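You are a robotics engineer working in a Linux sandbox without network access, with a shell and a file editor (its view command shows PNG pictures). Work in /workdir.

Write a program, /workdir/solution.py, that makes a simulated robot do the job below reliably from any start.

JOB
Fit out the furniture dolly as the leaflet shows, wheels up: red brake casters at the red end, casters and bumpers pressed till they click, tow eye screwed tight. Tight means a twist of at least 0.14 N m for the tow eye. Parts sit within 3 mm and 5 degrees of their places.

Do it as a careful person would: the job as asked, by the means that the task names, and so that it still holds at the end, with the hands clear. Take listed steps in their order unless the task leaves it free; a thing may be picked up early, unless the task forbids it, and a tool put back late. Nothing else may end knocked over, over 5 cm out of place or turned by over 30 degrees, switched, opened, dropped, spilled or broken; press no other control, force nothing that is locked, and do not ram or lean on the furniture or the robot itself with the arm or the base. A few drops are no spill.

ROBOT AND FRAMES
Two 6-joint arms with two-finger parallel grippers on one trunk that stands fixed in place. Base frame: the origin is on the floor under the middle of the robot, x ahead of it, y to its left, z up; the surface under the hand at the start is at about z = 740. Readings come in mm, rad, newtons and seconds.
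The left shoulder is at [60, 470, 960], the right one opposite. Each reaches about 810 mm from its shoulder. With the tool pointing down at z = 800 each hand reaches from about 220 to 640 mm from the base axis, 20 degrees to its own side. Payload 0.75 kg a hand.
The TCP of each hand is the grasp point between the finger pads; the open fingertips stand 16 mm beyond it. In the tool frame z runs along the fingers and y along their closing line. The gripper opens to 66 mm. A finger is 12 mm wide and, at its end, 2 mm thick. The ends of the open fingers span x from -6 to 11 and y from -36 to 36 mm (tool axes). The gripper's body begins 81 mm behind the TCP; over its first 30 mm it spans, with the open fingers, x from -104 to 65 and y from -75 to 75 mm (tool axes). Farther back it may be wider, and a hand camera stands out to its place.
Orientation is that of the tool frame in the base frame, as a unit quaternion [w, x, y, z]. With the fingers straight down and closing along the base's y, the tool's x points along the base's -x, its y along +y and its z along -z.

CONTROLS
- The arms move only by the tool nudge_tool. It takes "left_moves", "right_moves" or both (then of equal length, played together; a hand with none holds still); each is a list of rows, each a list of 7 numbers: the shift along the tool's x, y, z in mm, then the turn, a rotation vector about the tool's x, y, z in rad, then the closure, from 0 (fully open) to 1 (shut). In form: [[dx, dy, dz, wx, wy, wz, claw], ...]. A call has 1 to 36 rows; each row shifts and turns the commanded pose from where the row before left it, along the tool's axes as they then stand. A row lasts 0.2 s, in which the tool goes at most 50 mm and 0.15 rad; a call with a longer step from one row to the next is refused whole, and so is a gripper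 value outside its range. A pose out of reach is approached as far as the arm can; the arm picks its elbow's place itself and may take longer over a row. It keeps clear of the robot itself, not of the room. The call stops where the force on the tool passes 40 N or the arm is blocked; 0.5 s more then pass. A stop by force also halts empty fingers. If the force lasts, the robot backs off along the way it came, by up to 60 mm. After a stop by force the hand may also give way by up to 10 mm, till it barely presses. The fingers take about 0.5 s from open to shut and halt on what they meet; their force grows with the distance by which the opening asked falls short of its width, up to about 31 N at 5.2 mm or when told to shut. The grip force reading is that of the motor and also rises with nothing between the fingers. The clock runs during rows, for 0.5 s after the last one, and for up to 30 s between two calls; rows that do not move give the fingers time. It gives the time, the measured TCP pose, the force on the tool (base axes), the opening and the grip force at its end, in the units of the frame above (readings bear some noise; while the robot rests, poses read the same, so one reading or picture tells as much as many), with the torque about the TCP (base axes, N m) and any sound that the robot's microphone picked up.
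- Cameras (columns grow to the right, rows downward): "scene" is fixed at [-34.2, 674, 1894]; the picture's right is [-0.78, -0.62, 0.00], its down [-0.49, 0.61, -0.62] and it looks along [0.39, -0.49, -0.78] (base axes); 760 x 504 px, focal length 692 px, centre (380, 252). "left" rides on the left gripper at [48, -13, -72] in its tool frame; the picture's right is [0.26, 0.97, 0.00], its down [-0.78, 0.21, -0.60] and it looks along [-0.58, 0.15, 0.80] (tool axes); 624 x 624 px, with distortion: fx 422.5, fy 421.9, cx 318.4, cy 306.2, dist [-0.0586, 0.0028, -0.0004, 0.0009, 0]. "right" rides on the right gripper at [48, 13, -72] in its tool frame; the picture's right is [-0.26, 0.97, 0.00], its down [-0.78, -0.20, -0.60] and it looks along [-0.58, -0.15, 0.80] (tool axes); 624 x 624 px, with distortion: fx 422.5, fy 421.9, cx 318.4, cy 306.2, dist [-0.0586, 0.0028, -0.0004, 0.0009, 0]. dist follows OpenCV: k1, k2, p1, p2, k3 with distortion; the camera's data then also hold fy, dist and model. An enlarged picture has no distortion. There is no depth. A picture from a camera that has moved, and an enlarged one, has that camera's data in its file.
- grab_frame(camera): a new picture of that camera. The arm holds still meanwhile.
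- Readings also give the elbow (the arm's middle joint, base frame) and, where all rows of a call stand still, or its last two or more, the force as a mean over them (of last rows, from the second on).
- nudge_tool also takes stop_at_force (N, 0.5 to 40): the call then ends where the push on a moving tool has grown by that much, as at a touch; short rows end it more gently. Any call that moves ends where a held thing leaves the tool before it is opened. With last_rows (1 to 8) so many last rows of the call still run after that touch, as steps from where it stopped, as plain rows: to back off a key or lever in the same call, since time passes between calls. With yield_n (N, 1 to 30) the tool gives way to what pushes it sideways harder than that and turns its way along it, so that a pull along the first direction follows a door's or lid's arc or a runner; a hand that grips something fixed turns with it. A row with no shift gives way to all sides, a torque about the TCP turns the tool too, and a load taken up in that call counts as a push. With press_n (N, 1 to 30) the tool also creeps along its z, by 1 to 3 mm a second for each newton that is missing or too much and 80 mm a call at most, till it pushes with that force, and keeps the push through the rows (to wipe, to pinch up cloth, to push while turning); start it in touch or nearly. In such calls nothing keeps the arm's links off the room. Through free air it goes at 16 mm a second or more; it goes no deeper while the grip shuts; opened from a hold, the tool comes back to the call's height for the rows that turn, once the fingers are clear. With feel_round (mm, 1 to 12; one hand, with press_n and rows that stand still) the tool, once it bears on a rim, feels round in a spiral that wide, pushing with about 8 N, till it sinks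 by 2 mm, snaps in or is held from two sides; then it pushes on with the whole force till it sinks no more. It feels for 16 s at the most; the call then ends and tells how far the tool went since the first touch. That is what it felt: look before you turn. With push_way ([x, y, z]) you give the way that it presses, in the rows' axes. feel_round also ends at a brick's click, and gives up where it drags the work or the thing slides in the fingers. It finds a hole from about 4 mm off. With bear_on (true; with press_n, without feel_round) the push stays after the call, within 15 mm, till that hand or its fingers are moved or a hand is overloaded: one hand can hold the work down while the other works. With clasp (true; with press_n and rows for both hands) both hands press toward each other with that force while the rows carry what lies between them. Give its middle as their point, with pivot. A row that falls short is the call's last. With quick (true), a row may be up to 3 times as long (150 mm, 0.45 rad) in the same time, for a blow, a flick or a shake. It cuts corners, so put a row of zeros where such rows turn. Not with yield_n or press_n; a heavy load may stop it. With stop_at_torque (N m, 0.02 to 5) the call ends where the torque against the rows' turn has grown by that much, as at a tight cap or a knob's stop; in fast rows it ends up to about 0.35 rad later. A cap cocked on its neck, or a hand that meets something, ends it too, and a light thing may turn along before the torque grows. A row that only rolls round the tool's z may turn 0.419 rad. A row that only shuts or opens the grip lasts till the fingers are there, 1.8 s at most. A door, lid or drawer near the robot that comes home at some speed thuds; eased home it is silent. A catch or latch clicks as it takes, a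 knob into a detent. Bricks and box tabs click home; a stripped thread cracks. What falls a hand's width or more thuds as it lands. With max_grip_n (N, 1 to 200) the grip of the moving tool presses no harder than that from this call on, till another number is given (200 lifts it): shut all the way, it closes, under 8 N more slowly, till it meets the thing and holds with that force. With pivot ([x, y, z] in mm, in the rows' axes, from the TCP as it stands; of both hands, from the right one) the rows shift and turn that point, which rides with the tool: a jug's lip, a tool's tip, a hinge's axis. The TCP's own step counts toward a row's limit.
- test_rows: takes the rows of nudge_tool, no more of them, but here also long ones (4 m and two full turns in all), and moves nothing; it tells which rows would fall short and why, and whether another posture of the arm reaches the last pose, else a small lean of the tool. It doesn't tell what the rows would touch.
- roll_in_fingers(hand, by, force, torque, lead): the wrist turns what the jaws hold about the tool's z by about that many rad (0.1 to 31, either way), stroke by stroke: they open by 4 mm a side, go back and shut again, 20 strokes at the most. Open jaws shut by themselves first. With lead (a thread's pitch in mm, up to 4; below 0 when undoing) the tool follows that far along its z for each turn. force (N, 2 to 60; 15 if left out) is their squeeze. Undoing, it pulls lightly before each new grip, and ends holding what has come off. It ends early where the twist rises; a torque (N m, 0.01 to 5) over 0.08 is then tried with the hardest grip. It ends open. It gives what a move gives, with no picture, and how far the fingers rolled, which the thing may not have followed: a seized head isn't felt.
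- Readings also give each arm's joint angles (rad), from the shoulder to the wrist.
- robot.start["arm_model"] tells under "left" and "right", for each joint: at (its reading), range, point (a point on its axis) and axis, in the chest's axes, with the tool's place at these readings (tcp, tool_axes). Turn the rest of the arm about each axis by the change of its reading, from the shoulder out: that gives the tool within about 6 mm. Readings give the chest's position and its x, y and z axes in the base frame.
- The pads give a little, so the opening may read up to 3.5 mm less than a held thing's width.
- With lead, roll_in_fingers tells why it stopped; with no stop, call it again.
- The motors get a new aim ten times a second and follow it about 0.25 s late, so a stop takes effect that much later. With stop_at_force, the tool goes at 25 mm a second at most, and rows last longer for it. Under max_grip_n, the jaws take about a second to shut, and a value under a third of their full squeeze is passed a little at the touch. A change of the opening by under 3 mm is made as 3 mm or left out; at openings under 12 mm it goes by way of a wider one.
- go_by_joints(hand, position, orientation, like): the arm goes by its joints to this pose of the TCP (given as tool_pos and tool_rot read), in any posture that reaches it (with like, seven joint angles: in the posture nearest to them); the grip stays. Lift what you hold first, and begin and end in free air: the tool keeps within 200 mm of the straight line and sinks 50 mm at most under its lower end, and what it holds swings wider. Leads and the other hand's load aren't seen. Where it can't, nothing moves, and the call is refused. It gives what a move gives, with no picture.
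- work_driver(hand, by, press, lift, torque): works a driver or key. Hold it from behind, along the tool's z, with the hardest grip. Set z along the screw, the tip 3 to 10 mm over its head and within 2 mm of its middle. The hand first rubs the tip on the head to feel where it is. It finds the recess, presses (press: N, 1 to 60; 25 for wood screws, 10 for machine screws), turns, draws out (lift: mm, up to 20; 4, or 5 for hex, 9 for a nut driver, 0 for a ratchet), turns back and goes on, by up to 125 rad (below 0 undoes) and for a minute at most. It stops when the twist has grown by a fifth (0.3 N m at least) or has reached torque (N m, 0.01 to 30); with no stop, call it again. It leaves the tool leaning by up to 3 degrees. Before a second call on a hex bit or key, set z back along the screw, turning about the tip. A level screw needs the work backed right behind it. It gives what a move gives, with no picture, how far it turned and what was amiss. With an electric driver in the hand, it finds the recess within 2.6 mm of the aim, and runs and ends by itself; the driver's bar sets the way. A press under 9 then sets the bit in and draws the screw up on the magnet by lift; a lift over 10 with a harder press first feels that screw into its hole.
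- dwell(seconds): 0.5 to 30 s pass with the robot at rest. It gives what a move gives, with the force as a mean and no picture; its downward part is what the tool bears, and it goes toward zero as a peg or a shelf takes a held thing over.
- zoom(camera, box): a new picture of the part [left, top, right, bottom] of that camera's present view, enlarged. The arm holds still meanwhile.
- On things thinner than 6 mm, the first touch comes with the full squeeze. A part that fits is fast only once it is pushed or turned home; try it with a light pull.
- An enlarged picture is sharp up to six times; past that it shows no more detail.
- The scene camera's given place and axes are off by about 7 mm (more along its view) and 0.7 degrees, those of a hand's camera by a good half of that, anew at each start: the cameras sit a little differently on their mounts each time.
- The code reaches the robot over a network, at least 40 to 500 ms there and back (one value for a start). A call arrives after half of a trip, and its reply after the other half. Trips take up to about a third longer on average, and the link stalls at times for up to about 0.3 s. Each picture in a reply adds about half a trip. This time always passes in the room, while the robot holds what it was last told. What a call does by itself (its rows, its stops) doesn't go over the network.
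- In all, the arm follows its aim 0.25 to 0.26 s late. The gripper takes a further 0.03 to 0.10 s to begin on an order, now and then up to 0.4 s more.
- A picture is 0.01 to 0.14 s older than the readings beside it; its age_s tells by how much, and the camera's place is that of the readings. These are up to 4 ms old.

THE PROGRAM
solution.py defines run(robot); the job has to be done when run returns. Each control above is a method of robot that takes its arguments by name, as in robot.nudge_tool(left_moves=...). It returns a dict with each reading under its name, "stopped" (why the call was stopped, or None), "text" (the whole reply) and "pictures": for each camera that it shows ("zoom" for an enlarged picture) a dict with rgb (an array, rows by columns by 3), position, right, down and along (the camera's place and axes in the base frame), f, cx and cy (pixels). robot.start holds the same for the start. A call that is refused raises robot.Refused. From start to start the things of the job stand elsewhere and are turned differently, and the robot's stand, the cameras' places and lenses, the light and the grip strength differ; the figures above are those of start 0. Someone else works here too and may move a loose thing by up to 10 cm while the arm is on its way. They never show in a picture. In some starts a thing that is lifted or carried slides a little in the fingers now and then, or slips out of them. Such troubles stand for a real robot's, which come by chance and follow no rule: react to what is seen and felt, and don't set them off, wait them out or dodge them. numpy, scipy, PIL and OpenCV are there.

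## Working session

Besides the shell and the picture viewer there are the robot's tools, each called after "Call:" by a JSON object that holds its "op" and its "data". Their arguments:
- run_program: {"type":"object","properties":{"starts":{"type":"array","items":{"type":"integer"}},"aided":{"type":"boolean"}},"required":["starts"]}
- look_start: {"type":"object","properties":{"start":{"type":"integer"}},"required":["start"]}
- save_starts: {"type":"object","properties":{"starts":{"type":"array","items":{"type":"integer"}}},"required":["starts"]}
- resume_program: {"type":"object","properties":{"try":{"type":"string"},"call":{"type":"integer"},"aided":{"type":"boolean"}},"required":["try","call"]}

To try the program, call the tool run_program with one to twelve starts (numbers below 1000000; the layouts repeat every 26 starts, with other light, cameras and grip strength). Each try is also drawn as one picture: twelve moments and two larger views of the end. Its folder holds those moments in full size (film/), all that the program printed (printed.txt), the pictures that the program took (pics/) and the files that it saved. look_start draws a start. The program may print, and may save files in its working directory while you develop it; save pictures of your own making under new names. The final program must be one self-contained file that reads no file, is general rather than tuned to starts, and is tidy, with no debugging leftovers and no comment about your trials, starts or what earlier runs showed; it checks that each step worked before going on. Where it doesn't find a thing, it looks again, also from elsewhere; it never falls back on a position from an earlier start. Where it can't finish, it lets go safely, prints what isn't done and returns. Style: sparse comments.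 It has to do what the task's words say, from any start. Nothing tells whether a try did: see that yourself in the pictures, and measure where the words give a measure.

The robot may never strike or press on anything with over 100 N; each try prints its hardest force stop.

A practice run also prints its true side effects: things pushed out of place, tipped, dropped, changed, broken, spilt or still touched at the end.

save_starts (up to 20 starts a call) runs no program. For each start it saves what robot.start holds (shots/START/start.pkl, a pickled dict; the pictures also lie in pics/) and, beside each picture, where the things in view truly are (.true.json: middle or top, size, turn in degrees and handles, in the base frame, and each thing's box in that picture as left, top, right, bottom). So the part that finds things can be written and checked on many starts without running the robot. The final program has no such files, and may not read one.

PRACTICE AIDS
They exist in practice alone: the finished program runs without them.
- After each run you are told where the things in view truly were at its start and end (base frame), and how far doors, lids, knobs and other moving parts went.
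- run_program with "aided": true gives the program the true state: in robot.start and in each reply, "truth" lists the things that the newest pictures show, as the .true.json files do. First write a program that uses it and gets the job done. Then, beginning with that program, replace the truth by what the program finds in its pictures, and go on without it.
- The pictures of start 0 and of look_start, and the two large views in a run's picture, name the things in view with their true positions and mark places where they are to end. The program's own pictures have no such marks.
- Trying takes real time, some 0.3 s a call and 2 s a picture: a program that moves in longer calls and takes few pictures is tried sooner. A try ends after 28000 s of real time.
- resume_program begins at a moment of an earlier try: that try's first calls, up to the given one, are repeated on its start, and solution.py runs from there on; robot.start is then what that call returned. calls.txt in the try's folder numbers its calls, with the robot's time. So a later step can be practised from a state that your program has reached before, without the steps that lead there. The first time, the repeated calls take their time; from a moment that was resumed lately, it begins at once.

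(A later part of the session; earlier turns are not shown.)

```bash
cd /workdir; cat src/k_job.py src/g_world.py
```

```text
# ---------------------------------------------------------------- the job

class Job(Fitter):
    def __init__(self, robot):
        super().__init__(robot)
        self.steps = leaflet_steps()

    def open_seats(self):
        return [seat for step in self.steps for seat in step if not seat.thing]

    def bring(self, thing, goals, finish, mounting=True):
        """Carry a part to one of the poses that `goals` gives and do `finish` there."""
        if thing not in map(self.carried, HANDS) and self.loads:
            self.empty_hands()
        for _ in range(9):
            if not self.loads:
                self.take(thing, goals, mounting)
            hand = next(iter(self.loads))
            arm = self.arms[hand]
            cost, step, pose, taken = Route(self.world, thing, goals(), mounting, self.loads[hand][1]).next(hand)
            if not np.isfinite(cost):
                break
            self.make_room_for(arm)
            with contextlib.suppress(Slid):
                if step == "goal":
                    return finish(arm, pose)
                if step == "rest":
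                    self.set_down(arm, pose)
                else:
                    self.hand_over(arm, pose, taken)
        raise Trouble(f"there is no way for the {thing.kind}")

    def cheapest(self, seat):
        """The loose part that is easiest to bring to a seat, and the cost of that."""
        frame = self.body.frame
        things = self.world.loose(seat.kind)
        begun = [thing for thing in things if norm((thing.pose.p - frame @ seat.point)[:2]) < 12]
        things = [thing for thing in things if thing in map(self.carried, HANDS)] or begun or things
        routes = [Route(self.world, thing, seat.goals(frame)) for thing in things]
        costs = [route.taking()[0] for route in routes]
        if min(costs) > RELAY + 1:
            costs = [route.first()[0] for route in routes]
        return min(costs) if borne(self.world, stacked([frame]), seat.point)[0] else np.inf, routes[np.argmin(costs)].thing

    def shift_frame(self, seat, cost):
        """Move the frame if that makes a seat much easier to fill; tells whether it did."""
        body, world, slot = self.body, self.world, Body.SLOTS["frame"]
        here = body.state[slot].copy()
        for shift in itertools.islice(shifts_for(world, seat, [other for other in self.open_seats() if other is not seat]), 10):
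            if shift.find_grips(world) > 10:
                continue
            body.state[slot] = (*shift.path[-1].p[:2], shift.path[-1].yaw)
            gain = min(cost, TOO_HARD) - self.cheapest(seat)[0] - RELAY * (1 + len(shift.in_the_way))
            body.state[slot] = here
            if gain > 0:
                for thing in shift.in_the_way:
                    places = world.on_table(thing, avoid=shift.swept(), count=30)
                    if not places:
                        raise Trouble("there is no room on the table")
                    self.bring(thing, lambda: places, self.set_down, mounting=False)
                self.slide_frame(shift)
                return True
        return False

    def next_seat(self, step):
        """The farthest seat first, so that nothing is in the way; of the bumpers the nearer, before the frame is moved."""
        def distance(seat):
            parts = self.world.loose(seat.kind)
            arms = [self.nearer_arm(thing.middle) for thing in parts]
            return min(norm(self.body.frame @ seat.point - arm.shoulder) for arm in arms)

        return (min if step[0].kind == "bumper" else max)((seat for seat in step if not seat.thing), key=distance)

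    def fill_one(self, step):
        kind = step[0].kind
        if self.last_seen is not None or not self.world.loose(kind):
            self.search([kind], [], [])
        if not self.world.loose(kind):
            raise Trouble(f"no {kind} is to be found")
        seat = self.next_seat(step)
        cost, thing = self.cheapest(seat)
        if cost > 7.5 and not self.loads and self.shift_frame(seat, cost):
            return
        if not borne(self.world, stacked([self.body.frame]), seat.point)[0]:
            raise Trouble("the frame overhangs the table")
        fit = {"bushing": self.drop_in, "eye": self.screw_in}.get(kind, self.press_home)
        if kind == "eye" and not self.loads and norm(thing.pose.p - self.body.frame @ seat.point) < 12:
            done = self.screw_on(thing, seat)
        else:
            done = self.bring(thing, lambda: seat.goals(self.body.frame), lambda arm, goal: fit(arm, goal, seat))
        if done:
            seat.thing, thing.fitted = thing, True
            thing.place(flat(*seat.point[:2], (self.body.frame.inv() @ thing.pose).yaw, seat.point[2]), self.body)

    def empty_hands(self):
        """After trouble: note a part that has slipped out, put down one that is still held, and come up."""
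        body, world = self.body, self.world
        for hand, (thing, grip) in list(self.loads.items()):
            arm = self.arms[hand]
            body.play({arm: arm.still(2)})
            if arm.opening < grip.width - 4.5:
                self.last_seen = self.held_pose(arm).p * (1, 1, 0) + EZ * TABLE
                world.things.remove(thing)
                del self.loads[hand]
            else:
                body.follow({arm: [arm.tool.moved(EZ * 35)]})
                self.lay_down(arm)
        body.grip(OPENING, *self.arms.values())
        body.follow({arm: [arm.tool.moved(EZ * np.clip(890 - arm.tool.p[2], 0, 60))] for arm in self.arms.values()})

    def lay_down(self, arm):
        """Put the held part back, or on the table in a way that it rests, or else as it is held."""
        thing, grip = self.loads[arm.name]
        stances = LOOKS[thing.kind].stances[thing.kind in CASTERS:] + [resting(thing.kind, -self.held_pose(arm).R[2])]
        relief = Relief(self.world.heights(thing))
        back = [thing.pose] * bool(not thing.body or self.world.in_hole(thing, thing.pose))
        for poses in itertools.chain([back], (self.world.on_table(thing, [stance], arms=[arm]) for stance in stances)):
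            cost = relief.cost(arm, poses, [grip.narrowed()])[:, 0] if poses else [np.inf]
            if np.isfinite(min(cost)):
                self.make_room_for(arm)
                with contextlib.suppress(Trouble, Slid):
                    return self.set_down(arm, poses[np.argmin(cost)])
                raise Trouble(f"the {thing.kind} cannot be put down")
        raise Trouble(f"there is no place for the {thing.kind}")

    def work(self):
        self.survey()
        for step in self.steps:
            for _ in range(6 + 4 * len(step)):
                if all(seat.thing for seat in step):
                    break
                try:
                    self.fill_one(step)
                except Trouble as trouble:
                    self.recover(trouble)
            if not all(seat.thing for seat in step):
                return

    def recover(self, trouble):
        for _ in range(3):
            with contextlib.suppress(Trouble):
                if isinstance(trouble, Lost):
                    self.body.follow({arm: [arm.tool.moved(EZ * np.clip(900 - arm.tool.p[2], 0, 70))] for arm in self.arms.values()})
                    self.find_anew()
                self.empty_hands()
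                return


def run(robot):
    job = Job(robot)
    try:
        job.work()
    except (Trouble, robot.Refused) as trouble:
        print("Stopped:", trouble)
    with contextlib.suppress(Trouble, robot.Refused):
        job.empty_hands()
        job.send(WAIT)
    left = [seat.name for seat in job.open_seats()]
    print("Not done: " + "; ".join(left) if left else "The dolly is fitted out.")


# ---------------------------------------------------------------- what stands on the table

FIXTURES = ("bushing block", "caster block", "tray")
PLAIN, FAINT = ("brake caster", "bumper", "bushing"), ("plain caster", "eye")   # the faint ones are as grey as the table
PARTS = PLAIN + FAINT
WANTED = {"bushing block": 1, "caster block": 1, "tray": 1, "brake caster": 2, "plain caster": 2, "bumper": 2, "bushing": 4, "eye": 1}
FULL_MERIT = {"frame": 12000, "bushing block": 3000, "caster block": 2000, "tray": 6000, "brake caster": 700,
              "plain caster": 500, "bumper": 1500, "bushing": 300, "eye": 150}
FULL_SCORE = {"frame": 0.7, "caster block": 0.7, "tray": 0.8, "brake caster": 0.85, "plain caster": 0.85, "eye": 0.85}
CELL, MAP_LOW, MAP_HIGH = 3.0, vec(90, -720), vec(870, 690)
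MAP = np.stack(np.meshgrid(*[np.arange(a, b, CELL) for a, b in zip(MAP_LOW, MAP_HIGH)], indexing="ij"), -1)
MAP_POINTS = np.dstack([MAP, np.full(MAP.shape[:2], TABLE)])


def spun(pose, step=20, period=360):
    return [pose.turned(turn(EZ * angle * DEG)) for angle in range(0, period, step)]


def cells_of(points):
    at = np.clip(np.rint((points[..., :2] - MAP_LOW) / CELL).astype(int), 0, np.subtract(MAP.shape[:2], 1))
    return at[..., 0], at[..., 1]


def heights_of(scene):
    heights = np.full(MAP.shape[:2], TABLE, np.float32)
    tops = [pose @ solid.corners for solids, pose in scene for solid in solids]
    for corners in sorted(tops, key=lambda corners: corners[:, 2].max()):
        outline = cv2.convexHull(np.stack(cells_of(corners)[::-1], 1).astype(np.int32))
        cv2.fillConvexPoly(heights, outline, float(max(corners[:, 2].max(), TABLE)))
    return heights


def widened(heights, radius):
    size = 2 * round(radius / CELL) + 1
    return cv2.dilate(heights, cv2.getStructuringElement(cv2.MORPH_ELLIPSE, (size, size)))


def room_from(blocked):
    return ndimage.distance_transform_edt(~blocked) * CELL


def quality(kind, fit):
    return fit.score / FULL_SCORE.get(kind, 1) * min(fit.merit / FULL_MERIT[kind], 1)


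class Thing:
    """A block or a part. One that sits on the frame keeps its pose in the frame's axes."""

    def __init__(self, kind, pose):
        self.kind, self.fitted, self.failed = kind, False, []
        self.place(pose)

    def place(self, pose, body=None):
        self.local, self.body = pose, body

    @property
    def pose(self):
        return self.body.frame @ self.local if self.body else self.local

    @property
    def middle(self):
        corners = LOOKS[self.kind].corners
        return self.pose @ ((corners.min(0) + corners.max(0)) / 2)


class Find:
    """What one picture suggests, and its fits in the pictures that have been asked about it."""

    def __init__(self, kind, fit, evidence, odds):
        self.kind, self.fit, self.evidence, self.odds = kind, fit, evidence, odds
        self.middle, self.checks = Thing(kind, fit.pose).middle, {}

    @property
    def quality(self):
        return self.odds * quality(self.kind, self.fit)


class World:
    def __init__(self, body):
        self.body, self.things, self.first_yaw = body, [], body.frame.yaw
        self.front, self.left, self.refuted = 240.0, 520.0, []
        self.clear = np.zeros(MAP.shape[:2], bool)
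        self.beyond, self.leeway = np.zeros(MAP.shape[:2]), np.inf

    def of(self, *kinds):
        return [thing for thing in self.things if thing.kind in kinds]

    def loose(self, *kinds):
        return [thing for thing in self.of(*kinds) if not thing.fitted]

    def missing(self, kinds=PARTS):
        return [kind for kind in kinds if len(self.of(kind)) < WANTED[kind]]

    def scene(self, without=None, near=None):
        things = [thing for thing in self.things if thing is not without
                  and (near is None or norm((thing.middle - near)[:2]) < 190)]
        return [(SHAPES["frame"], self.body.frame)] + [(SHAPES[thing.kind], thing.pose) for thing in things]

    def inside(self, points):
        right = min([thing.pose.p[1] - 230 for thing in self.of("caster block")], default=-560)
        x, y = points[..., 0], points[..., 1]
        return (x > self.front - 15) & (x < 790) & (y > right) & (y < self.left + 15) & (self.beyond[cells_of(points)] < self.leeway)

    def holes(self, kind, without=None):
        """The free holes in which this kind of part can stand."""
        holes = []
        if kind in (*CASTERS, "eye"):
            holes += [block.pose @ hole for block in self.of("caster block") for hole in CASTER_HOLES]
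        if kind == "bushing":
            holes += [self.body.frame @ socket for socket in SOCKETS]
            holes += [block.pose @ hole for block in self.of("bushing block") for hole in BUSHING_HOLES]
        if kind == "eye":
            holes += [self.body.frame @ INSERT] + [block.pose @ EYE_HOLE for block in self.of("bushing block")]
        taken = [thing.pose.p for thing in self.things if thing is not without and thing.kind not in FIXTURES]
        return [hole for hole in holes if all(norm(hole - point) > 20 for point in taken)]

    def in_hole(self, thing, pose):
        return tilt_of(pose.R) < 20 * DEG and any(norm(pose.p - hole) < 7 for hole in self.holes(thing.kind, thing))

    def block_under(self, point):
        for block in self.of(*FIXTURES[:2]):
            if np.all(np.abs(block.pose.inv() @ point - EZ * BLOCK_TOP) < (50, 68, 6)):
                return block

    def settle(self, thing, pose):
        """Note where a loose thing is. On the frame it goes along with it, and a block takes along what stands in it."""
        for part in self.loose(*PARTS) if thing.kind in FIXTURES else ():
            if self.block_under(part.pose.p) is thing:
                part.place(pose @ thing.pose.inv() @ part.pose)
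        local = self.body.frame.inv() @ pose
        carried = abs(local.p[0]) < 165 and abs(local.p[1]) < 112 and (local @ LOOKS[thing.kind].corners)[:, 2].min() > 6
        thing.place(*((local, self.body) if carried else (pose,)))

    def level(self):
        """A function for the height of what a part could rest on at a point."""
        heights = heights_of(self.scene()[:1] + [(SHAPES[block.kind], block.pose) for block in self.of(*FIXTURES)])
        return lambda point: heights[cells_of(point)]

    def finds(self, picture, kinds):
        """What a picture suggests of the missing things of these kinds."""
        if not self.missing(kinds):
            return []
        found, level, evidence = [], self.level(), Evidence(picture, self.scene(), even="tray" not in kinds)
        for kind in self.missing(kinds):
            count, holes = WANTED[kind] - len(self.of(kind)) + 3, self.holes(kind)
            for fit in evidence.search(kind, self.inside, count, holes, level if kind in PARTS else lambda point: TABLE):
                if norm(fit.pose.p - picture.pose.p) > 400 and any(kind == k and norm(fit.pose.p - p) < 20 for k, p in self.refuted):
                    continue
                upright = tilt_of(fit.pose.R) < 20 * DEG
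                odds = 1.0 if upright != (kind in CASTERS) else 0.6 if kind == "eye" else 0.85
                found.append(Find(kind, fit, evidence, 1.15 if upright and any(norm(fit.pose.p - hole) < 7 for hole in holes) else odds))
        return found

    def has_room_for(self, find):
        rivals, room = (FIXTURES, 70) if find.kind in FIXTURES else (PARTS, 20)
        return self.missing([find.kind]) and all(norm(find.middle - other.middle) > room for other in self.of(*rivals))

    def map_table(self, pictures, leeway):
        """Find the table's edges, where it is bare, and the job's area; parts are then sought up to `leeway` mm beyond that."""
        taken = heights_of(self.scene()) > TABLE
        xs, ys = MAP[taken].T
        fronts, lefts, unshaded, clear = [], [], room_from(taken) > 20, np.zeros_like(taken)
        for picture in pictures:
            evidence = Evidence(picture, self.scene())
            pixels = picture.project(MAP_POINTS)
            seen = picture.has_in_view(MAP_POINTS) & (sample(evidence.bare.astype(np.float32), pixels / evidence.STEP) > 0.99)
            clear |= seen & (sample(evidence.unexplained.astype(np.float32), pixels / evidence.STEP) < 2.5)
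            tone = np.where((seen & unshaded)[..., None], tones(picture.colours(pixels)) * (1, 2.5, 2.5), np.nan)
            rows, columns = MAP[:, 0, 0], MAP[0, :, 1]
            fronts += first_edge(tone[rows < xs.min() + 15][::-1][:, np.abs(columns) < 420], rows[rows < xs.min() + 15][::-1])
            lefts += first_edge(tone[(rows > xs.min()) & (rows < 760)][:, columns > ys.max() - 15].swapaxes(0, 1),
                                columns[columns > ys.max() - 15])
        self.front = sorted(fronts)[len(fronts) // 2] if fronts else xs.min() - 10
        self.left = sorted(lefts)[(len(lefts) - 1) // 2] if lefts else ys.max() + 10
        # Behind and to the right of the job's things stand the leaflet and other work.
        outline = np.concatenate([MAP[taken], [(MAP_LOW[0], ys.min() - 30), (MAP_LOW[0], MAP_HIGH[1]), (xs.max() - 30, MAP_HIGH[1])]])
        area = np.zeros(MAP.shape[:2], np.uint8)
        cv2.fillConvexPoly(area, cv2.convexHull(np.stack(cells_of(outline)[::-1], 1).astype(np.int32)), 1)
        self.beyond, self.leeway = room_from(area > 0), leeway
        self.clear = (ndimage.binary_closing(clear, iterations=2) | ndimage.binary_dilation(taken, iterations=5))
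        self.clear &= (MAP[..., 0] > self.front) & (MAP[..., 1] < self.left) & (self.beyond < 10)

    def backdrop(self):
        return (TABLE + np.clip(2.2 * (self.beyond - 18), 0, 190)).astype(np.float32)

    def heights(self, without=None):
        return np.maximum(heights_of(self.scene(without)), self.backdrop())

    def on_table(self, thing, stances=None, avoid=False, count=16, arms=None):
        """Poses of a part at bare places on the table, spread out, those that the arms reach best first."""
        if stances is None:
            stances = [LOOKS[thing.kind].stances[(1 if thing.pose.R[2, 1] < 0 else 2) if thing.kind in CASTERS else 0]]
        turned = []
        for stance in stances:
            corners = stance @ LOOKS[thing.kind].corners
            turned += [spin @ stance.moved(-(corners.min(0) + corners.max(0)) / 2 * (1, 1, 0)) for spin in spun(Pose(), 30)]
        outlines = np.array([pose @ part_points(thing.kind) for pose in turned])
        room = room_from(~self.clear | (heights_of(self.scene(thing)) > TABLE) | avoid)
        points = MAP_POINTS[::3, ::3][room[::3, ::3] > 30]
        far = np.max([np.linalg.norm(points - arm.shoulder, axis=1) for arm in arms or self.body.arms.values()], 0)
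        spots, poses = [], []
        for point in points[np.argsort(np.maximum(far, 480) - 2 * np.minimum(room[cells_of(points)], 65))]:
            if len(spots) < count and all(norm(point - spot) > 30 + 4 * len(spots) for spot in spots):
                fitting = np.flatnonzero(room[cells_of(outlines + point)].min(1) > 16)
                spots += [point] * bool(len(fitting))
                poses += [turned[k].moved(point) for k in fitting]
        return poses

    def rests(self, thing, goal):
        """Poses in which a part may be set down on its way."""
        holes = [hole for hole in self.holes(thing.kind, thing) if min(norm(hole - goal), norm(hole - self.body.frame @ INSERT)) > 20]
        poses = [pose for hole in holes for pose in spun(Pose(hole), 30)]
        if thing.kind in CASTERS:
            others = [other.pose @ AXLE for other in self.loose(*CASTERS) if other is not thing]
            poses = [pose for pose in poses if all(norm(pose @ AXLE - axle) > 60 for axle in others)]
        if thing.kind in (*CASTERS, "eye"):
            return poses + (self.on_table(thing, count=10) if tilt_of(thing.pose.R) > 60 * DEG else [])
        poses += self.on_table(thing)
        if thing.kind == "bumper" and tilt_of(thing.pose.R) > 120 * DEG:
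            poses += self.on_table(thing, LOOKS["bumper"].stances[3:], count=5)
        return poses


def first_edge(tone, places):
    """The first place at which the tone changes along the whole of a line, as a list of one or none."""
    change = tone[3:] - tone[:-3]
    strength = [norm(np.median(line[np.isfinite(line[:, 0])], 0)) if np.isfinite(line[:, 0]).sum() > 0.4 * len(line) else -1 for line in change]
    for k in range(2, len(strength) - 1):
        if strength[k] > 0.05 and strength[k] >= strength[k + 1] and 0 <= strength[k - 2] < strength[k]:
            return [(places[k] + places[k + 3]) / 2]
    return []
```

```bash
cd /workdir; cat src/i_eyes.py
```

```text
# ---------------------------------------------------------------- moving about and looking

WAIT = {hand: Pose((290, 440 * side, 960), downward(0)) for hand, side in SIDE.items()}
PARK = {hand: Pose((236, 618 * side, 1000), downward(40 * DEG * side)) for hand, side in SIDE.items()}
# Places of the left hand, with its yaw and tilt, from which the table is first looked over; the right one's mirror them.
SURVEY = [(420, 320, 1040, 0, -30), (540, 320, 1000, -90, -30), (460, 320, 1040, -120, -30), (500, 130, 900, -130, 0),
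          (500, 80, 1000, -30, 15), (380, 120, 930, -20, 0), (400, 60, 960, 0, 15), (370, 0, 900, 50, 12), (340, 200, 1040, 90, -30)]
GOOD_SCORE = {"eye": 0.6, "plain caster": 0.52, "brake caster": 0.52, "caster block": 0.5, "tray": 0.5}


def good(kind, fit):
    return fit.score > GOOD_SCORE.get(kind, 0.6) and fit.count > 20


def weight_of(fit):
    return fit.count * fit.score ** 2


class Looker:
    """Takes the hands about over the table and keeps what is known of it up to date."""

    def __init__(self, robot):
        self.body = Body(robot)
        self.arms, self.world = self.body.arms, World(self.body)
        self.loads = {}                    # for a hand that holds a part: the part and the grip
        self.last_seen = None              # where a part has just gone missing
        self.calibrated = dict.fromkeys(("scene", *HANDS), 0)

    def carried(self, hand):
        return self.loads[hand][0] if hand in self.loads else None

    def way_to(self, arm, goal):
        """Poses that lead up, across and down to a goal, clear of the table's things and the other hand."""
        points = np.concatenate(hand_points(OPENING))
        if arm.name in self.loads:
            thing, grip = self.loads[arm.name]
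            points = np.concatenate([points, grip.tool.inv() @ part_points(thing.kind)])
        start, other = arm.tool, self.arms[OTHER[arm.name]].tool.p
        level = max(start.p[2], goal.p[2])
        ends = [Pose((*pose.p[:2], level), pose.R) for pose in (start, goal)]
        beside = [pose.moved(EY * SIDE[arm.name] * 100 * (norm(pose.p - other) < 300)) for pose in ends]
        if norm(goal.p - start.p) < 30 and norm(rotvec(start.R.T @ goal.R)) < 0.2:
            return [goal]
        heights = widened(self.world.heights(self.carried(arm.name)), 21)
        path = [arm.tool_at(q) for q in arm.line(*map(arm.solve, beside))] + ends + beside
        cloud = np.concatenate([pose @ points for pose in path])
        rise = np.clip((heights[cells_of(cloud)] + 20 - cloud[:, 2]).max(), 0, 140)
        way = [start]
        for pose in [pose.moved(EZ * rise) for pose in (ends[0], *beside, ends[1])]:
            way += [pose] * bool(norm(gap(pose, way[-1]) * (1, 1, 1, 100, 100, 100)) > 6)
        return way[1:] + [goal]

    def travel(self, arm, goal, opening=None):
        if opening is not None:
            arm.claw = 1 - opening / OPENING
        self.body.follow({arm: self.way_to(arm, goal)})

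    def send(self, places, hands=HANDS):
        routes = {self.arms[hand]: self.way_to(self.arms[hand], places[hand]) for hand in hands
                  if norm(self.arms[hand].tool.p - places[hand].p) > 40}
        if routes:
            self.body.follow(routes)

    def make_room_for(self, arm):
        other = self.arms[OTHER[arm.name]]
        if other.tool.p[1] * SIDE[other.name] < 400:
            self.send(WAIT, [other.name])

    def overlook(self, arm, point, distance=200, like=None):
        """A picture of a point from above, by whichever attitude of the hand is easiest."""
        like, mount = arm.tool.R if like is None else like, arm.mount()
        sight = mount.p + distance * mount.R @ unit(vec(0, -0.16, 1))
        attitudes = [downward(yaw * DEG, tilt * DEG) for yaw in range(0, 360, 15) for tilt in (-30, -15, 0, 15, 30)]
        views = [Grip(Pose(-R @ sight, R), OPENING, norm(rotvec(R.T @ like)) / 2 + max((R @ unit(sight - mount.p))[2] + 0.85, 0) * 5)
                 for R in attitudes]
        cost = Relief(self.world.heights() + 18).cost(arm, [Pose(point)], views, lift=0)[0]
        if not np.isfinite(cost.min()):
            if distance > 400:
                raise Trouble("a place is out of sight")
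            return self.overlook(arm, point, distance + 60, like)
        self.make_room_for(arm)
        self.travel(arm, Pose(point) @ views[cost.argmin()].tool, OPENING)
        return self.body.photo(arm.name)

    def nearer_arm(self, point):
        return min(self.arms.values(), key=lambda arm: norm(point - arm.shoulder))

    def surroundings(self, picture, without=None):
        """What may hide or back a thing in a picture: the things on the table and those in the hands."""
        held = {thing: (SHAPES[thing.kind], (picture.tool if hand == picture.camera else self.arms[hand].tool) @ grip.tool.inv())
                for hand, (thing, grip) in self.loads.items()}
        things = [(thing, held.get(thing) or (SHAPES[thing.kind], thing.pose)) for thing in self.world.things if thing is not without]
        return [shape for _, shape in things if picture.camera == "scene" or norm(shape[1].p - picture.pose.p) < 450]

    def see_frame(self, picture, shift=4.0, tilt=1.0):
        """Learn from the frame in a picture; tells whether it is seen."""
        body, others = self.body, self.surroundings(picture)
        frame, doubt = body.frame, np.sqrt(np.diag(body.cov)[Body.SLOTS["frame"]])
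        cov = about(spread(shift, tilt), frame.p - picture.pose.p) + spread((doubt[0], doubt[1], 0), 0, doubt[2] / DEG)
        distance = (picture.pose.p[2] - TABLE - RAIL_TOP) * 1.2
        radius = np.clip(picture.f[0] * (1.5 * (shift + doubt[0]) / distance + tilt * DEG), 20, 110)
        spins = (0, -1, 1) if tilt > 2 or doubt[2] > 1.5 * DEG else (0,)
        guesses = [frame.turned(turn(EZ * spin * max(doubt[2], 3 * DEG))) for spin in spins]
        fit = locate(picture, SHAPES["frame"], guesses, cov, radius, others, tries=1 + len(spins))
        fit = refine(picture, SHAPES["frame"], fit.pose, cov, others, prior=frame, reaches=(4, 3, 2.5))
        if fit.score < 0.42 or fit.count < 45:
            return False
        noise = about(spread(0.5, 0.15), frame.p - picture.pose.p) if picture.camera != "scene" else spread(0.5, 0.15)
        for _ in range(2):
            state, cov, surprise = body.learn(picture, fit, lambda state: flat(*state[Body.SLOTS["frame"]]), noise)
            if surprise < 30:
                break
            body.doubt_frame(6, 2)
        body.accept(state, cov)
        body.aim(picture)
        return True

    def check_frame(self, picture, doubt=1.0):
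        """The same from close by, where the hand's place beside the frame is what counts."""
        self.body.doubt_arm(self.arms[picture.camera], doubt)
        self.body.doubt_frame(doubt / 2, doubt / 5)
        return self.see_frame(picture) or self.see_frame(picture, 12, 2.5)

    def see(self, picture, thing, play, pose=None, cov=None):
        """The fit of a thing within `play` mm of where it is expected."""
        pose, others = pose or thing.pose, self.world.scene()[:1] + self.surroundings(picture, thing)
        spins = range(-20, 21, 5) if thing.kind == "eye" else (0,) if play < 10 or thing.kind == "bushing" else (0, -12, 12)
        guesses = [pose.turned(turn(EZ * spin * DEG), pose @ LOOKS[thing.kind].patch) for spin in spins]
        if thing.kind == "eye":
            return find_eye(picture, guesses, play, others, cov)
        radius = np.clip(picture.f[0] * play / norm(pose.p - picture.pose.p), 12, 70)
        cov = spread((play / 2, play / 2, 2), 0.5 if thing.kind in FIXTURES else 2.5, 7) if cov is None else cov
        return locate(picture, SHAPES[thing.kind], guesses, cov, radius, others)

    def see_block(self, picture, block):
        """The fit of a block, also if it has been moved."""
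        fit = self.see(picture, block, 14)
        if not good(block.kind, fit):
            evidence = Evidence(picture, self.world.scene(block))
            for found in evidence.search(block.kind, lambda points: np.linalg.norm(points - block.pose.p, axis=-1) < 160, 2):
                fit = found if quality(block.kind, found) > 0.7 and found.score > fit.score + 0.1 else fit
            if fit.pose.R[:, 0] @ block.pose.R[:, 0] < 0:
                fit.pose = fit.pose.turned(turn(EZ * math.pi))
        return fit

    def review(self, picture):
        """Refit the loose things that a hand's picture shows."""
        for thing in self.world.loose(*FIXTURES) + self.world.loose(*PARTS):
            in_view = picture.has_in_view(thing.middle, 35) and norm(thing.middle - picture.pose.p) < 340
            if in_view and thing not in map(self.carried, HANDS):
                fit = self.see_block(picture, thing) if thing.kind in FIXTURES[:2] else self.see(picture, thing, 14)
                if good(thing.kind, fit):
                    self.world.settle(thing, fit.pose)

    def confirm(self, picture, thing):
        """Make sure of where a part lies. One that is not there, nor close by, counts as missing from now on."""
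        world = self.world
        best = max((self.see(picture, thing, 18, pose) for pose in look_alikes(thing.kind, thing.pose)), key=weight_of)
        # A part on its side looks much alike in several poses, so all of them are tried.
        if not good(thing.kind, best) or tilt_of(thing.pose.R) > 30 * DEG and best.score < 0.85:
            world.things.remove(thing)
            for find in world.finds(picture, [thing.kind]):
                close = norm(find.fit.pose.p - thing.pose.p) < (60 if good(thing.kind, best) else 200)
                if close and find.quality > 0.5 and find.fit.score > best.score + 0.03:
                    best = find.fit
            if not good(thing.kind, best):
                world.refuted.append((thing.kind, thing.pose.p))
                self.last_seen = thing.middle
                raise Trouble(f"the {thing.kind} is not where it was")
            world.things.append(thing)
        world.settle(thing, best.pose)

    def belief(self, find, views):
        """How sure a find is once the sharpest pictures of its place are asked, and the pose that they bear out best."""
        views = sorted((view for view in views if view is find.evidence.picture or view.has_in_view(find.middle, 15)),
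                       key=lambda view: norm(find.middle - view.pose.p) / view.f[0])[:6]
        for view in views:
            if view not in find.checks:
                find.checks[view] = [self.see(view, Thing(find.kind, pose), 9) for pose in look_alikes(find.kind, find.fit.pose)]
        fits = max(zip(*map(find.checks.get, views)), key=lambda fits: sum(map(weight_of, fits)))
        agreeing = [fit for fit in fits if norm(Thing(find.kind, fit.pose).middle - find.middle) < 9 + 5 * (find.kind in FIXTURES)]
        scores = [min(fit.score / FULL_SCORE.get(find.kind, 1), 1) * (1 if fit in agreeing else 0.6) for fit in fits]
        support = np.mean((sorted(scores, reverse=True) + [0.6] * 3)[:4])
        return 0.35 * min(find.quality, 1) + 0.65 * support, max(agreeing, key=weight_of, default=find.fit).pose

    def take_in(self, pool, views, bar):
        """Accept finds, the surest first; what one explains no longer counts for another."""
        world = self.world
        while True:
            pool[:] = [find for find in pool if find.quality > 0.3 and world.has_room_for(find)]
            belief, pose, find = max(((*self.belief(find, views), find) for find in pool), key=lambda it: it[0], default=(0, 0, 0))
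            if belief < bar:
                return
            pool.remove(find)
            world.things.append(Thing(find.kind, pose))
            world.settle(world.things[-1], pose)
            for evidence in {other.evidence for other in pool}:
                evidence.explain(find.kind, pose)
            for other in pool:
                if norm(other.middle - find.middle) < 150:
                    other.fit.merit, other.checks = min(other.fit.merit, other.evidence.match(other.kind, other.fit.pose, 1.5)[0]), {}

    def gather(self, pictures, views, pool, *stages):
        """Find missing things in pictures, some kinds after others, and check them in the views; doubtful finds stay in the pool."""
        for kinds, picture in itertools.product(stages, pictures):
            pool += self.world.finds(picture, kinds)
            self.take_in(pool, views, 0.74)

    def scene_views(self):
        """The scene camera's whole picture, then enlarged ones of the table's right, middle and left."""
        self.send(PARK)
        pictures = [self.body.photo("scene")]
        for ys in ((-480, -140), (-170, 170), (140, 480)):
            pixels = pictures[0].project(np.array(list(itertools.product((250, 730), ys, (TABLE, TABLE + 60)))))
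            low, high = np.maximum(pixels.min(0), 0), np.minimum(pixels.max(0), pictures[0].size)
            if (high - low).min() > 30:
                pictures.append(self.body.photo("scene", (*low, *high)))
        return pictures

    def find_frame(self, pictures):
        """Find the frame in the pictures and calibrate the arms and cameras by it; tells whether it is found."""
        body, best = self.body, Fit(Pose())
        for picture in pictures:
            if best.merit < 2 * FULL_MERIT["frame"] or not good("frame", best):
                best = max([best, *Evidence(picture, []).search("frame", self.world.inside, 2)], key=lambda fit: fit.rank)
        if quality("frame", best) < 0.55:
            return False
        body.reset_frame(best.pose, 25, 2)
        shown = {picture: picture.has_in_view(best.pose @ part_points("frame")).mean() for picture in pictures}
        for picture in sorted(pictures, key=lambda picture: (picture.camera == "scene", -shown[picture])):
            if shown[picture] > 0.15:
                body.aim(picture)
                doubt = (10, 0.8) if picture.camera == "scene" else (10, 4) if self.calibrated[picture.camera] < 2 else (6, 2.5)
                self.calibrated[picture.camera] += self.see_frame(picture, *doubt)
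        for picture in pictures:
            body.aim(picture)
        return True

    def find_anew(self):
        """Look for the frame and the blocks by the scene camera."""
        views = self.scene_views()
        self.find_frame(views)
        for block, view in itertools.product(self.world.of(*FIXTURES[:2]), views[1:]):
            if view.has_in_view(block.middle, 60):
                fit = self.see_block(view, block)
                self.world.settle(block, fit.pose if good(block.kind, fit) else block.pose)

    def look_over(self, points):
        for point in points:
            with contextlib.suppress(Trouble):
                yield self.overlook(self.nearer_arm(point), point, 270)

    def search(self, kinds, views, pool):
        """Look for the missing parts of these kinds: where one was last, by the scene camera, at doubtful finds, everywhere."""
        world = self.world

        def rounds():
            yield from ([picture] for picture in self.look_over([self.last_seen] * (self.last_seen is not None)))
            if not any(view.camera == "scene" for view in views):
                yield self.scene_views()[1:]
            hints = []
            for find in sorted(pool, key=lambda find: -self.belief(find, views)[0]):
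                hints += [find.middle] * all(norm(find.middle - hint) > 60 for hint in hints)
            side = np.mean([-1 if kind in CASTERS else 1 for kind in world.missing(kinds)])
            grid = [vec(x, y, TABLE) for y in (-300, -150, 0, 150, 300, 440, -440) for x in (360, 510, 660)]
            for picture in self.look_over(hints[:4] + sorted(grid, key=lambda point: abs(point[1] - 280 * side))):
                yield [picture]

        for pictures in rounds() if world.missing(kinds) else ():
            for picture in pictures:
                self.review(picture)
            views += pictures
            self.gather(pictures, views, pool, *([kind for kind in stage if kind in kinds] for stage in (PLAIN, FAINT)))
            if not world.missing(kinds):
                break
        else:
            self.take_in(pool, views, 0.62)
        self.last_seen = None

    def survey(self):
        """Look the table over with all cameras, calibrate them and the arms by the frame, and find all the things."""
        body, world = self.body, self.world
        unsure = [hand for hand in HANDS if body.calibrate_mount(body.develop(hand, body.first_pictures[hand])).score < 0.4]
        pictures = self.scene_views()
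        for (hand, side), (x, y, z, yaw, tilt) in itertools.product(SIDE.items(), SURVEY):
            self.make_room_for(self.arms[hand])
            self.travel(self.arms[hand], Pose((x, y * side, z), downward(yaw * side * DEG, tilt * DEG)))
            if hand in unsure and body.calibrate_mount(body.photo(hand)).score > 0.4:
                unsure.remove(hand)
            pictures.append(body.photo(hand))
        if not self.find_frame(pictures):
            raise Trouble("the frame is nowhere to be seen")
        world.first_yaw = body.frame.yaw
        views, pool = [picture for picture in pictures[1:] if self.calibrated[picture.camera]], []
        self.gather(views, views, pool, FIXTURES[:1], FIXTURES[1:], PLAIN)
        world.map_table(views, 130)
        self.gather(views, views, pool, FAINT)
        world.leeway = np.inf
        self.search(PARTS, views, pool)
        world.map_table(views, 70)

    def check_load(self, arm, picture):
        """Fit the held part in the fingers; tells whether it has slid much."""
        thing, grip = self.loads[arm.name]
        if arm.opening < grip.width - 4.5:
            raise Trouble(f"the {thing.kind} has slipped")
        if thing.kind == "eye" and grip.mounts:
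            return False                   # held by its faces, it shows too little of itself
        shape, others = SHAPES[thing.kind], self.world.scene()[:1] + self.surroundings(picture, thing)
        expected, pinch, axes = picture.tool @ grip.tool.inv(), picture.tool @ PINCH, picture.tool.R
        backdrop = "table" if unit(pinch - picture.pose.p)[2] < -0.6 else None
        free = 20 if grip.swivels else 4 if thing.kind == "eye" else 1.2
        best, sure = Fit(expected), GOOD_SCORE.get(thing.kind, 0.6) + 0.12
        for shift, pitch, pitches in ((1.5, 3, (0,)), (3, 5, (0, -7, 7)), (6, 12, range(-35, 36, 7))):
            cov = about(spread((shift, 0.6, shift), (free, pitch, free), axes=axes), expected.p - pinch)
            guesses = [expected.turned(turn(axes[:, 1] * angle * DEG), pinch) for angle in pitches]
            if thing.kind == "eye":
                fit = find_eye(picture, guesses, 1.5 * shift, others, cov)
            else:
                fit = locate(picture, shape, guesses, cov, 8 * shift, others, backdrop, tries=1 + len(pitches) // 3)
            # Between the pads a part can slide and swing, but not move across them.
            across = (fit.pose @ (expected.inv() @ pinch) - pinch) @ axes[:, 1]
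            if abs(across) < 2.2 and fit.score > best.score + 0.05:
                best = fit
            if best.score > sure:
                break
        if best.score < sure - 0.35:
            return False
        self.loads[arm.name] = thing, grip.slid(best.pose.inv() @ picture.tool)
        change = gap(best.pose, expected)
        return norm(change[:3]) > 7 or norm(np.cross(change[3:], expected.R[:, 2])) > 10 * DEG
```

```bash
cd /workdir; cat src/e_body.py; cat exp/trace.py
```

```text
# ---------------------------------------------------------------- both arms, the cameras and their calibration

def downward(yaw, tilt=0.0):
    """Fingers down with the camera looking along `yaw`; a tilt swings the fingers that way too."""
    return turn(EZ * yaw) @ turn(-EY * tilt) @ np.diag([-1.0, 1.0, -1.0])


def outline_mask(picture, scene, margin):
    mask = np.zeros(picture.hidden.shape, np.uint8)
    for solids, pose in scene:
        for solid in solids:
            ends = picture.pose.inv() @ pose @ solid.ends
            seen = (ends[:, :1] + np.linspace(0, 1, 9)[:, None] * (ends[:, 1:] - ends[:, :1])).reshape(-1, 3)
            seen = seen[np.all(np.abs(seen[:, :2]) < 1.5 * seen[:, 2:], 1)]
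            if len(seen) > 2:
                cv2.fillConvexPoly(mask, cv2.convexHull(np.rint(picture.pixels(seen)).astype(np.int32)), 1)
    return cv2.dilate(mask, np.ones((2 * margin + 1,) * 2, np.uint8)) > 0


def colour_cast(picture):
    """Gains that make the picture's plain grey surfaces grey."""
    rgb = picture.rgb[::4, ::4].reshape(-1, 3)
    rgb = rgb[(rgb.min(1) > 60) & (rgb.max(1) < 245)]
    gains = np.ones(3)
    for width in (0.3, 0.15, 0.08):
        tint = rgb * gains / (rgb * gains).mean(1, keepdims=True)
        plain = np.ptp(tint, axis=1) < width
        if plain.sum() > 300:
            gains /= np.median(tint[plain], 0)
    return gains.astype(np.float32)


class Trouble(Exception):
    """A step did not go as it should."""


class Body:
    ARM_DOUBT = np.r_[vec(0.8, 1, 1.2, 2.5, 2.5, 2.5) * DEG, [6] * 3, 3, 3, 7, [0.3 * DEG] * 3]
    SCENE_DOUBT = np.r_[5, 5, 9, [0.5 * DEG] * 3]
    FRAME_DOUBT = vec(60, 60, 15 * DEG)
    SLOTS = {"left": slice(0, 15), "right": slice(15, 30), "scene": slice(30, 36), "frame": slice(36, 39)}

    def __init__(self, robot):
        self.robot = robot
        self.arms = {name: Arm(name, robot.start) for name in HANDS}
        self.state = np.zeros(39)
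        self.cov = np.diag(np.r_[self.ARM_DOUBT, self.ARM_DOUBT, self.SCENE_DOUBT, self.FRAME_DOUBT] ** 2)
        for name, arm in self.arms.items():
            arm.errors = self.state[self.SLOTS[name]]
        self.first_pictures = robot.start["pictures"]
        self.gains = {name: colour_cast(Picture(data)) for name, data in self.first_pictures.items()}
        self.clicks = 0

    @property
    def frame(self):
        return flat(*self.state[self.SLOTS["frame"]])

    def reset_frame(self, pose, shift, spin):
        slot = self.SLOTS["frame"]
        self.state[slot] = (*pose.p[:2], pose.yaw)
        self.cov[slot], self.cov[:, slot] = 0, 0
        self.cov[slot, slot] = np.diag(vec(shift, shift, spin * DEG) ** 2)

    def doubt_frame(self, shift, spin):
        slot = self.SLOTS["frame"]
        self.cov[slot, slot] += np.diag(vec(shift, shift, spin * DEG) ** 2)

    def doubt_arm(self, arm, shift):
        """The readings are off by a little more or less in each posture."""
        slot = np.arange(len(self.state))[self.SLOTS[arm.name]][6:9]
        self.cov[slot, slot] += shift ** 2

    def call(self, control, **arguments):
        reply = getattr(self.robot, control)(**arguments)
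        if "left_tool_pos" in reply:
            for arm in self.arms.values():
                arm.read(reply)
        self.clicks += "snap" in str(reply.get("heard"))
        return reply

    def play(self, moves, **options):
        """Play rows for one arm or both; gives the reason if they were stopped."""
        count = max(map(len, moves.values()))
        for first in range(0, count, 36):
            rows = {arm.name + "_moves": (rows + arm.still(count - len(rows)))[first:first + 36] for arm, rows in moves.items()}
            stopped = self.call("nudge_tool", **rows, **options)["stopped"]
            if stopped:
                for arm in moves:
                    arm.lose_aim()
                return stopped

    def follow(self, routes):
        """Lead arms in straight lines through poses, pausing at the corners."""
        moves = {}
        for arm, poses in routes.items():
            path = [arm.q]
            for pose in poses:
                line = arm.line(path[-1], arm.solve(pose))
                path += line + line[-1:]
            moves[arm] = arm.rows(path[1:])
        stopped = self.play(moves)
        if stopped:
            raise Trouble(stopped)
        for arm in routes:
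            arm.rested_freely()

    def trim(self, arm, pose, point=(0, 0, 12), sideways=0.8, upright=1.5, tries=4):
        """Work off what is left between the tool and a pose nearby, as seen at a point that rides with the tool."""
        for attempt in range(tries + 1):
            at = arm.tool @ point
            miss = np.r_[pose @ point - at, gap(pose, arm.tool)[3:]]
            if norm(miss[:2]) < sideways and abs(miss[2]) < upright and norm(miss[3:]) < 1.2 * DEG:
                return True
            if attempt < tries:
                weights = vec(1, 1, 0.8 / upright, 35, 35, 35)
                J = arm.jacobian(arm.q, at) * weights[:, None]
                options = []
                for used in ([0, 1, 2, 3, 4, 5], [0, 2, 3, 4, 5], [0, 3, 4, 5], [3, 4, 5]):
                    step = np.zeros(6)
                    step[used] = np.linalg.solve(J[:, used].T @ J[:, used] + 30 * np.eye(len(used)), J[:, used].T @ (miss * weights))
                    options.append((norm(J @ step - miss * weights) ** 2 + 0.35 * len(used), step))
                self.play({arm: arm.rows([arm.q + min(options, key=lambda option: option[0])[1]]) + arm.still(1)})
                arm.rested_freely()
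        return False

    def grip(self, opening, *arms):
        """Take the push off and set the fingers; an opening of 0 grips."""
        moves = {}
        for arm in arms:
            moves[arm] = arm.rows([arm.q] * 3) if arm.push.any() else []
            arm.claw = max(1 - opening / OPENING, 0)
            moves[arm] += arm.still(3)
        self.play(moves)

    def camera_pose(self, picture, state):
        errors = state[self.SLOTS[picture.camera]]
        if picture.camera == "scene":
            return picture.given @ Pose(errors[:3], turn(errors[3:]))
        arm = self.arms[picture.camera]
        return arm.tool_at(picture.q, errors) @ arm.mount(errors)

    def develop(self, camera, data):
        picture = Picture(data)
        picture.camera = camera
        picture.rgb *= self.gains[camera]
        if camera != "scene":
            picture.q, picture.opening = self.arms[camera].q, self.arms[camera].opening
        picture.postures = {name: (arm.q, arm.opening) for name, arm in self.arms.items()}
        self.aim(picture)
        return picture

    def aim(self, picture):
        """Give a picture its camera's pose by the present calibration."""
        picture.pose = self.camera_pose(picture, self.state)
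        if picture.camera != "scene":
            picture.tool = picture.pose @ self.arms[picture.camera].mount().inv()
            hand = finger_shapes(picture.opening) + carriage_shapes(picture.opening + 10)
            picture.hidden = outline_mask(picture, [(hand, picture.tool)], 4)
        else:
            picture.hidden = np.zeros_like(picture.hidden)
        for name, (q, opening) in picture.postures.items():
            if name != picture.camera:
                picture.hidden |= outline_mask(picture, self.arms[name].shapes(q, opening), 3)

    def photo(self, camera, box=None):
        if box is None:
            return self.develop(camera, self.call("grab_frame", camera=camera)["pictures"][camera])
        return self.develop(camera, self.call("zoom", camera=camera, box=[int(v) for v in box])["pictures"]["zoom"])

    def learn(self, picture, fit, placed, noise):
        """Kalman update from a fit of something whose pose follows from the state."""
        def miss(state):
            return gap(picture.pose @ self.camera_pose(picture, state).inv() @ placed(state), fit.pose)

        information = np.linalg.solve(4 * np.eye(6) + fit.information @ noise, fit.information)
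        before, state = self.state.copy(), self.state.copy()
        for _ in range(2):
            left = miss(state)
            H = np.stack([(miss(state + 1e-5 * e) - left) / 1e-5 for e in np.eye(len(state))], 1)
            gain = self.cov @ H.T @ np.linalg.solve(np.eye(6) + information @ H @ self.cov @ H.T, information)
            innovation = H @ (state - before) - left
            state = before + gain @ innovation
        surprise = innovation @ np.linalg.solve(np.eye(6) + information @ H @ self.cov @ H.T, information) @ innovation
        return state, self.cov - gain @ H @ self.cov, surprise

    def accept(self, state, cov):
        self.state[:], self.cov = state, (cov + cov.T) / 2

    def calibrate_mount(self, picture):
        """Find how the camera sits on its mount from the open fingers that it sees."""
        arm, slot = self.arms[picture.camera], self.SLOTS[picture.camera]
        picture.rgb = np.maximum(picture.rgb, 0.45 * np.percentile(picture.rgb, 85))
        picture.hidden[:] = False
        picture.hidden[440:] = True
        cov = about(spread((4, 4, 8), 0.3, axes=picture.pose.R), picture.tool.p - picture.pose.p)
        guesses = [picture.tool.moved(picture.pose.R[:, 2] * depth) for depth in range(-20, 21, 5)]
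        fit = locate(picture, finger_shapes(picture.opening), guesses, cov, 66, tries=4)
        if fit.score > 0.4:
            self.accept(*self.learn(picture, fit, lambda state: arm.tool_at(picture.q, state[slot]), spread(0.3, 1.0))[:2])
        self.aim(picture)
        return fit


# ================================================================ development only
import pickle, time as _time, os, traceback, json
np.set_printoptions(precision=1, suppress=True, linewidth=220)
cv2.setNumThreads(1)
class Spy:
    def __init__(s, robot):
        s.robot, s.start, s.Refused, s.n, s.t, s.truth = robot, robot.start, robot.Refused, 0, 0, {}
        s.note('start', {}, robot.start)
    def note(s, name, kw, r):
        d = {k: v for k, v in r.items() if k not in ('pictures', 'text')}
        d['pics'] = {k: {a: b for a, b in v.items() if a != 'rgb'} for k, v in r.get('pictures', {}).items()}
        with open('log.pkl', 'ab') as f: pickle.dump((name, kw, d), f)
        s.t = r.get('t', s.t)
        if r.get('heard'): LOG('  HEARD', r['heard'])
        if r.get('stopped'): LOG('  STOPPED', r['stopped'][:90])
        if 'truth' in r and r.get('pictures'): s.truth = r['truth']
    def __getattr__(s, name):
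        def f(**kw):
            r = getattr(s.robot, name)(**kw); s.n += 1; s.note(name, kw, r)
            return r
        return f
SPY = None; DEPTH = [0]
def LOG(*a):
    with open('trace.txt', 'a') as f: print('%4d %4.0f' % ((SPY.n, SPY.t) if SPY else (0, 0)), ' ' * DEPTH[0], *a, file=f)
def brief(x):
    if isinstance(x, Pose): return '(%.0f,%.0f,%.0f|%.0f/%.0f)' % (*x.p[:2], x.p[2] - TABLE, x.yaw / DEG, tilt_of(x.R) / DEG)
    if isinstance(x, Hole): return brief(x.pose)
    if isinstance(x, Thing): return x.kind + brief(x.pose)
    if isinstance(x, Arm): return x.name[0].upper()
    if isinstance(x, Seat): return 'seat%s' % x.point[:2].astype(int).tolist()
    if isinstance(x, Grip): return 'grip%.0f' % (math.atan2(-x.tool.R[2, 0], -x.tool.R[2, 2]) / DEG)
    if isinstance(x, Shift): return brief(x.path[0]) + '->' + brief(x.path[-1]) + str([brief(g.tool) for g in x.grips.values()])
    if isinstance(x, (float, np.floating)): return '%.1f' % x
    if isinstance(x, (str, int, bool, np.bool_, np.ndarray)) or x is None: return str(x)
    if isinstance(x, tuple): return '(' + ' '.join(map(brief, x)) + ')'
    return ''
def traced(cls, name, before=True):
    f = getattr(cls, name)
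    def g(*a, **k):
        text = name + ' ' + ' '.join(filter(None, map(brief, a[1:])))
        if before: LOG(text)
        DEPTH[0] += 1
        try: r = f(*a, **k)
        except (Trouble, Slid) as e:
            DEPTH[0] -= 1
            if not getattr(e, 'told', 0): LOG('!!', type(e).__name__, name, str(e)[:80]); e.told = 1
            raise
        DEPTH[0] -= 1
        if r is not None or not before: LOG(name if before else text, '=', brief(r))
        return r
    setattr(cls, name, g)
for _n in 'take set_down stand_in approach screw_on enter press_home drop_in screw_in tighten hand_over slide_frame wriggle lay_down survey scene_views shift_frame empty_hands'.split(): traced(Job, _n)
for _n in 'cheapest sits find_frame see_eye_in wind'.split(): traced(Job, _n, False)
for _n in ('first', 'next'): traced(Route, _n, False)
_NAME = {id(v): k for k, v in SHAPES.items()}
_TRUE = {'frame': ('dolly frame', (0, 0, 20)), 'bushing': ('caster bushing', (0, 0, -9)), 'bumper': ('end bumper', (0, 0, 13)), 'eye': ('tow eye', (0, 0, 14.5)),
         'plain caster': ('plain caster', (2.5, 0, 10)), 'brake caster': ('brake caster', (12, 0, 10)), 'tray': ('scrap tray', (0, 0, 14)),
         'bushing block': ('bushing block', (0, 0, 17)), 'caster block': ('caster block', (0, 0, 17))}
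def true_miss(kind, pose):
    T = [t for t in SPY.truth if t['name'] == _TRUE[kind][0]]; c = pose @ _TRUE[kind][1]
    if not T: return ''
    t = min(T, key=lambda t: norm(c - t['centre']))
    return 'true%s/%s' % (np.round(t['centre'] - c).astype(int).tolist(), t.get('tilt', 0))
_locate = locate; FITS = []
def locate(picture, solids, guesses, *a, **k):
    fit = _locate(picture, solids, guesses, *a, **k); kind = _NAME.get(id(solids))
    if kind: mark(picture, kind, fit, guesses[0])
    return fit
def mark(picture, kind, fit, guess):
        g = gap(fit.pose, guess); solids = SHAPES[kind]
        LOG('.', kind, '%.2f/%d' % (fit.score, fit.count), 'moved', g[:3], '%.0fdeg' % (norm(g[3:]) / DEG), true_miss(kind, fit.pose))
        picture.__dict__.setdefault('marks', []).append(np.rint(Edges(picture, solids, fit.pose, (), 6.0).pixels).astype(int))
        img = np.clip(picture.rgb, 0, 255).astype(np.uint8)
        for m, marks in enumerate(picture.marks):
            for x, y in marks: img[max(y, 0):y + 2, max(x, 0):x + 2] = ((0, 255, 0), (0, 200, 255), (255, 0, 255))[m % 3]
        cv2.imwrite('v%04d.jpg' % picture.__dict__.setdefault('number', SPY.n), img[..., ::-1], [cv2.IMWRITE_JPEG_QUALITY, 80])
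_find_eye = find_eye
def find_eye(picture, guesses, play, others, cov=None):
    fit = _find_eye(picture, guesses, play, others, cov)
    if picture.camera != 'scene' and fit.score > .5 or len(guesses) in (1, 9, 69): mark(picture, 'eye', fit, guesses[len(guesses) // 2])
    return fit
_lower = Job.lower
def tip_text(self, arm, goal):
    tip = -EZ * TIP[self.carried(arm.name).kind]; held = self.held_pose(arm); out = unit((goal.p - arm.shoulder) * (1, 1, 0)); d = held @ tip - goal @ tip
    return 'rad %.1f tan %.1f h %.1f %.1fdeg F %s open %.1f' % (d @ out, d @ np.cross(EZ, out), self.height_over(arm, goal), norm(gap(held, goal)[3:5]) / DEG, arm.force, arm.opening)
def lower(self, arm, goal, height, force=0.0, rise=0.0):
    h = _lower(self, arm, goal, height, force, rise)
    LOG('lower to %.1f f%.0f:' % (height, force), tip_text(self, arm, goal)); return h
Job.lower = lower
_stir = Job.stir
def stir(self, arm, goal):
    h = _stir(self, arm, goal)
    LOG('stir:', tip_text(self, arm, goal)); return h
_push_along = Job.push_along
def push_along(self, arm, goal, path, force):
    q = arm.q; h = _push_along(self, arm, goal, path, force)
    if abs(q[5] - arm.q[5]) > .2: LOG('turned:', tip_text(self, arm, goal))
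    return h
Job.push_along = push_along
Job.stir = stir
_trim = Body.trim
def trim(self, arm, pose, point=(0, 0, 12), **k):
    n = SPY.n; m0 = pose @ point - arm.tool @ point; r = _trim(self, arm, pose, point, **k)
    LOG('trim', SPY.n - n, m0, '->', pose @ point - arm.tool @ point); return r
Body.trim = trim
_grip = Body.grip
def grip(self, opening, *arms):
    _grip(self, opening, *arms)
    if not opening: LOG('grip', [a.opening for a in arms])
Body.grip = grip
_survey = Job.survey
def survey(self):
    _survey(self); w = self.world
    LOG('frame', brief(self.body.frame), 'edges', w.front, w.left, 'missing', w.missing(WANTED), 'cpu %.0f' % _time.process_time())
    for t in w.things: LOG('  ', brief(t))
    for a in self.arms.values(): LOG(a.name, a.errors[:6] / DEG, a.errors[6:12], a.errors[12:] / DEG)
Job.survey = survey
class _P(pickle.Pickler):
    def persistent_id(s, o):
        if isinstance(o, Spy): return 'robot'
        if isinstance(o, type) and globals().get(o.__name__) is o and o.__module__.startswith(('<', '__main__', 'solution')): return o.__name__
def load_state(name, robot):
    u = type('U', (pickle.Unpickler,), {'persistent_load': lambda s, k: robot if k == 'robot' else globals()[k]})
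    return u(open(name, 'rb')).load()
_fill = Job.fill_one
def fill_one(self, step):
    LOG('=== fill', step[0].kind, 'cpu %.0f' % _time.process_time())
    with open('state%04d.pkl' % SPY.n, 'wb') as f: _P(f).dump(self)
    if step[0].kind == STOP_AT: raise SystemExit
    _fill(self, step)
Job.fill_one = fill_one
_run, _Job, STOP_AT, RESUME = run, Job, None, None
def run(robot):
    global SPY, Job
    SPY = Spy(robot)
    if RESUME:
        job = load_state(RESUME, SPY); SPY.n = int(RESUME[-8:-4])
        for h, arm in job.arms.items(): arm.errors = job.body.state[Body.SLOTS[h]]
        job.survey = lambda: None; Job = lambda robot: job
        _P.persistent_id = (lambda f: lambda s, o: '_Job' if o is _Job else 'none' if o is job.survey else f(s, o))(_P.persistent_id)
    try: _run(SPY)
    except SystemExit: pass
    except Exception: LOG(traceback.format_exc()); raise
    LOG('END cpu %.0f' % _time.process_time())
none = None
```

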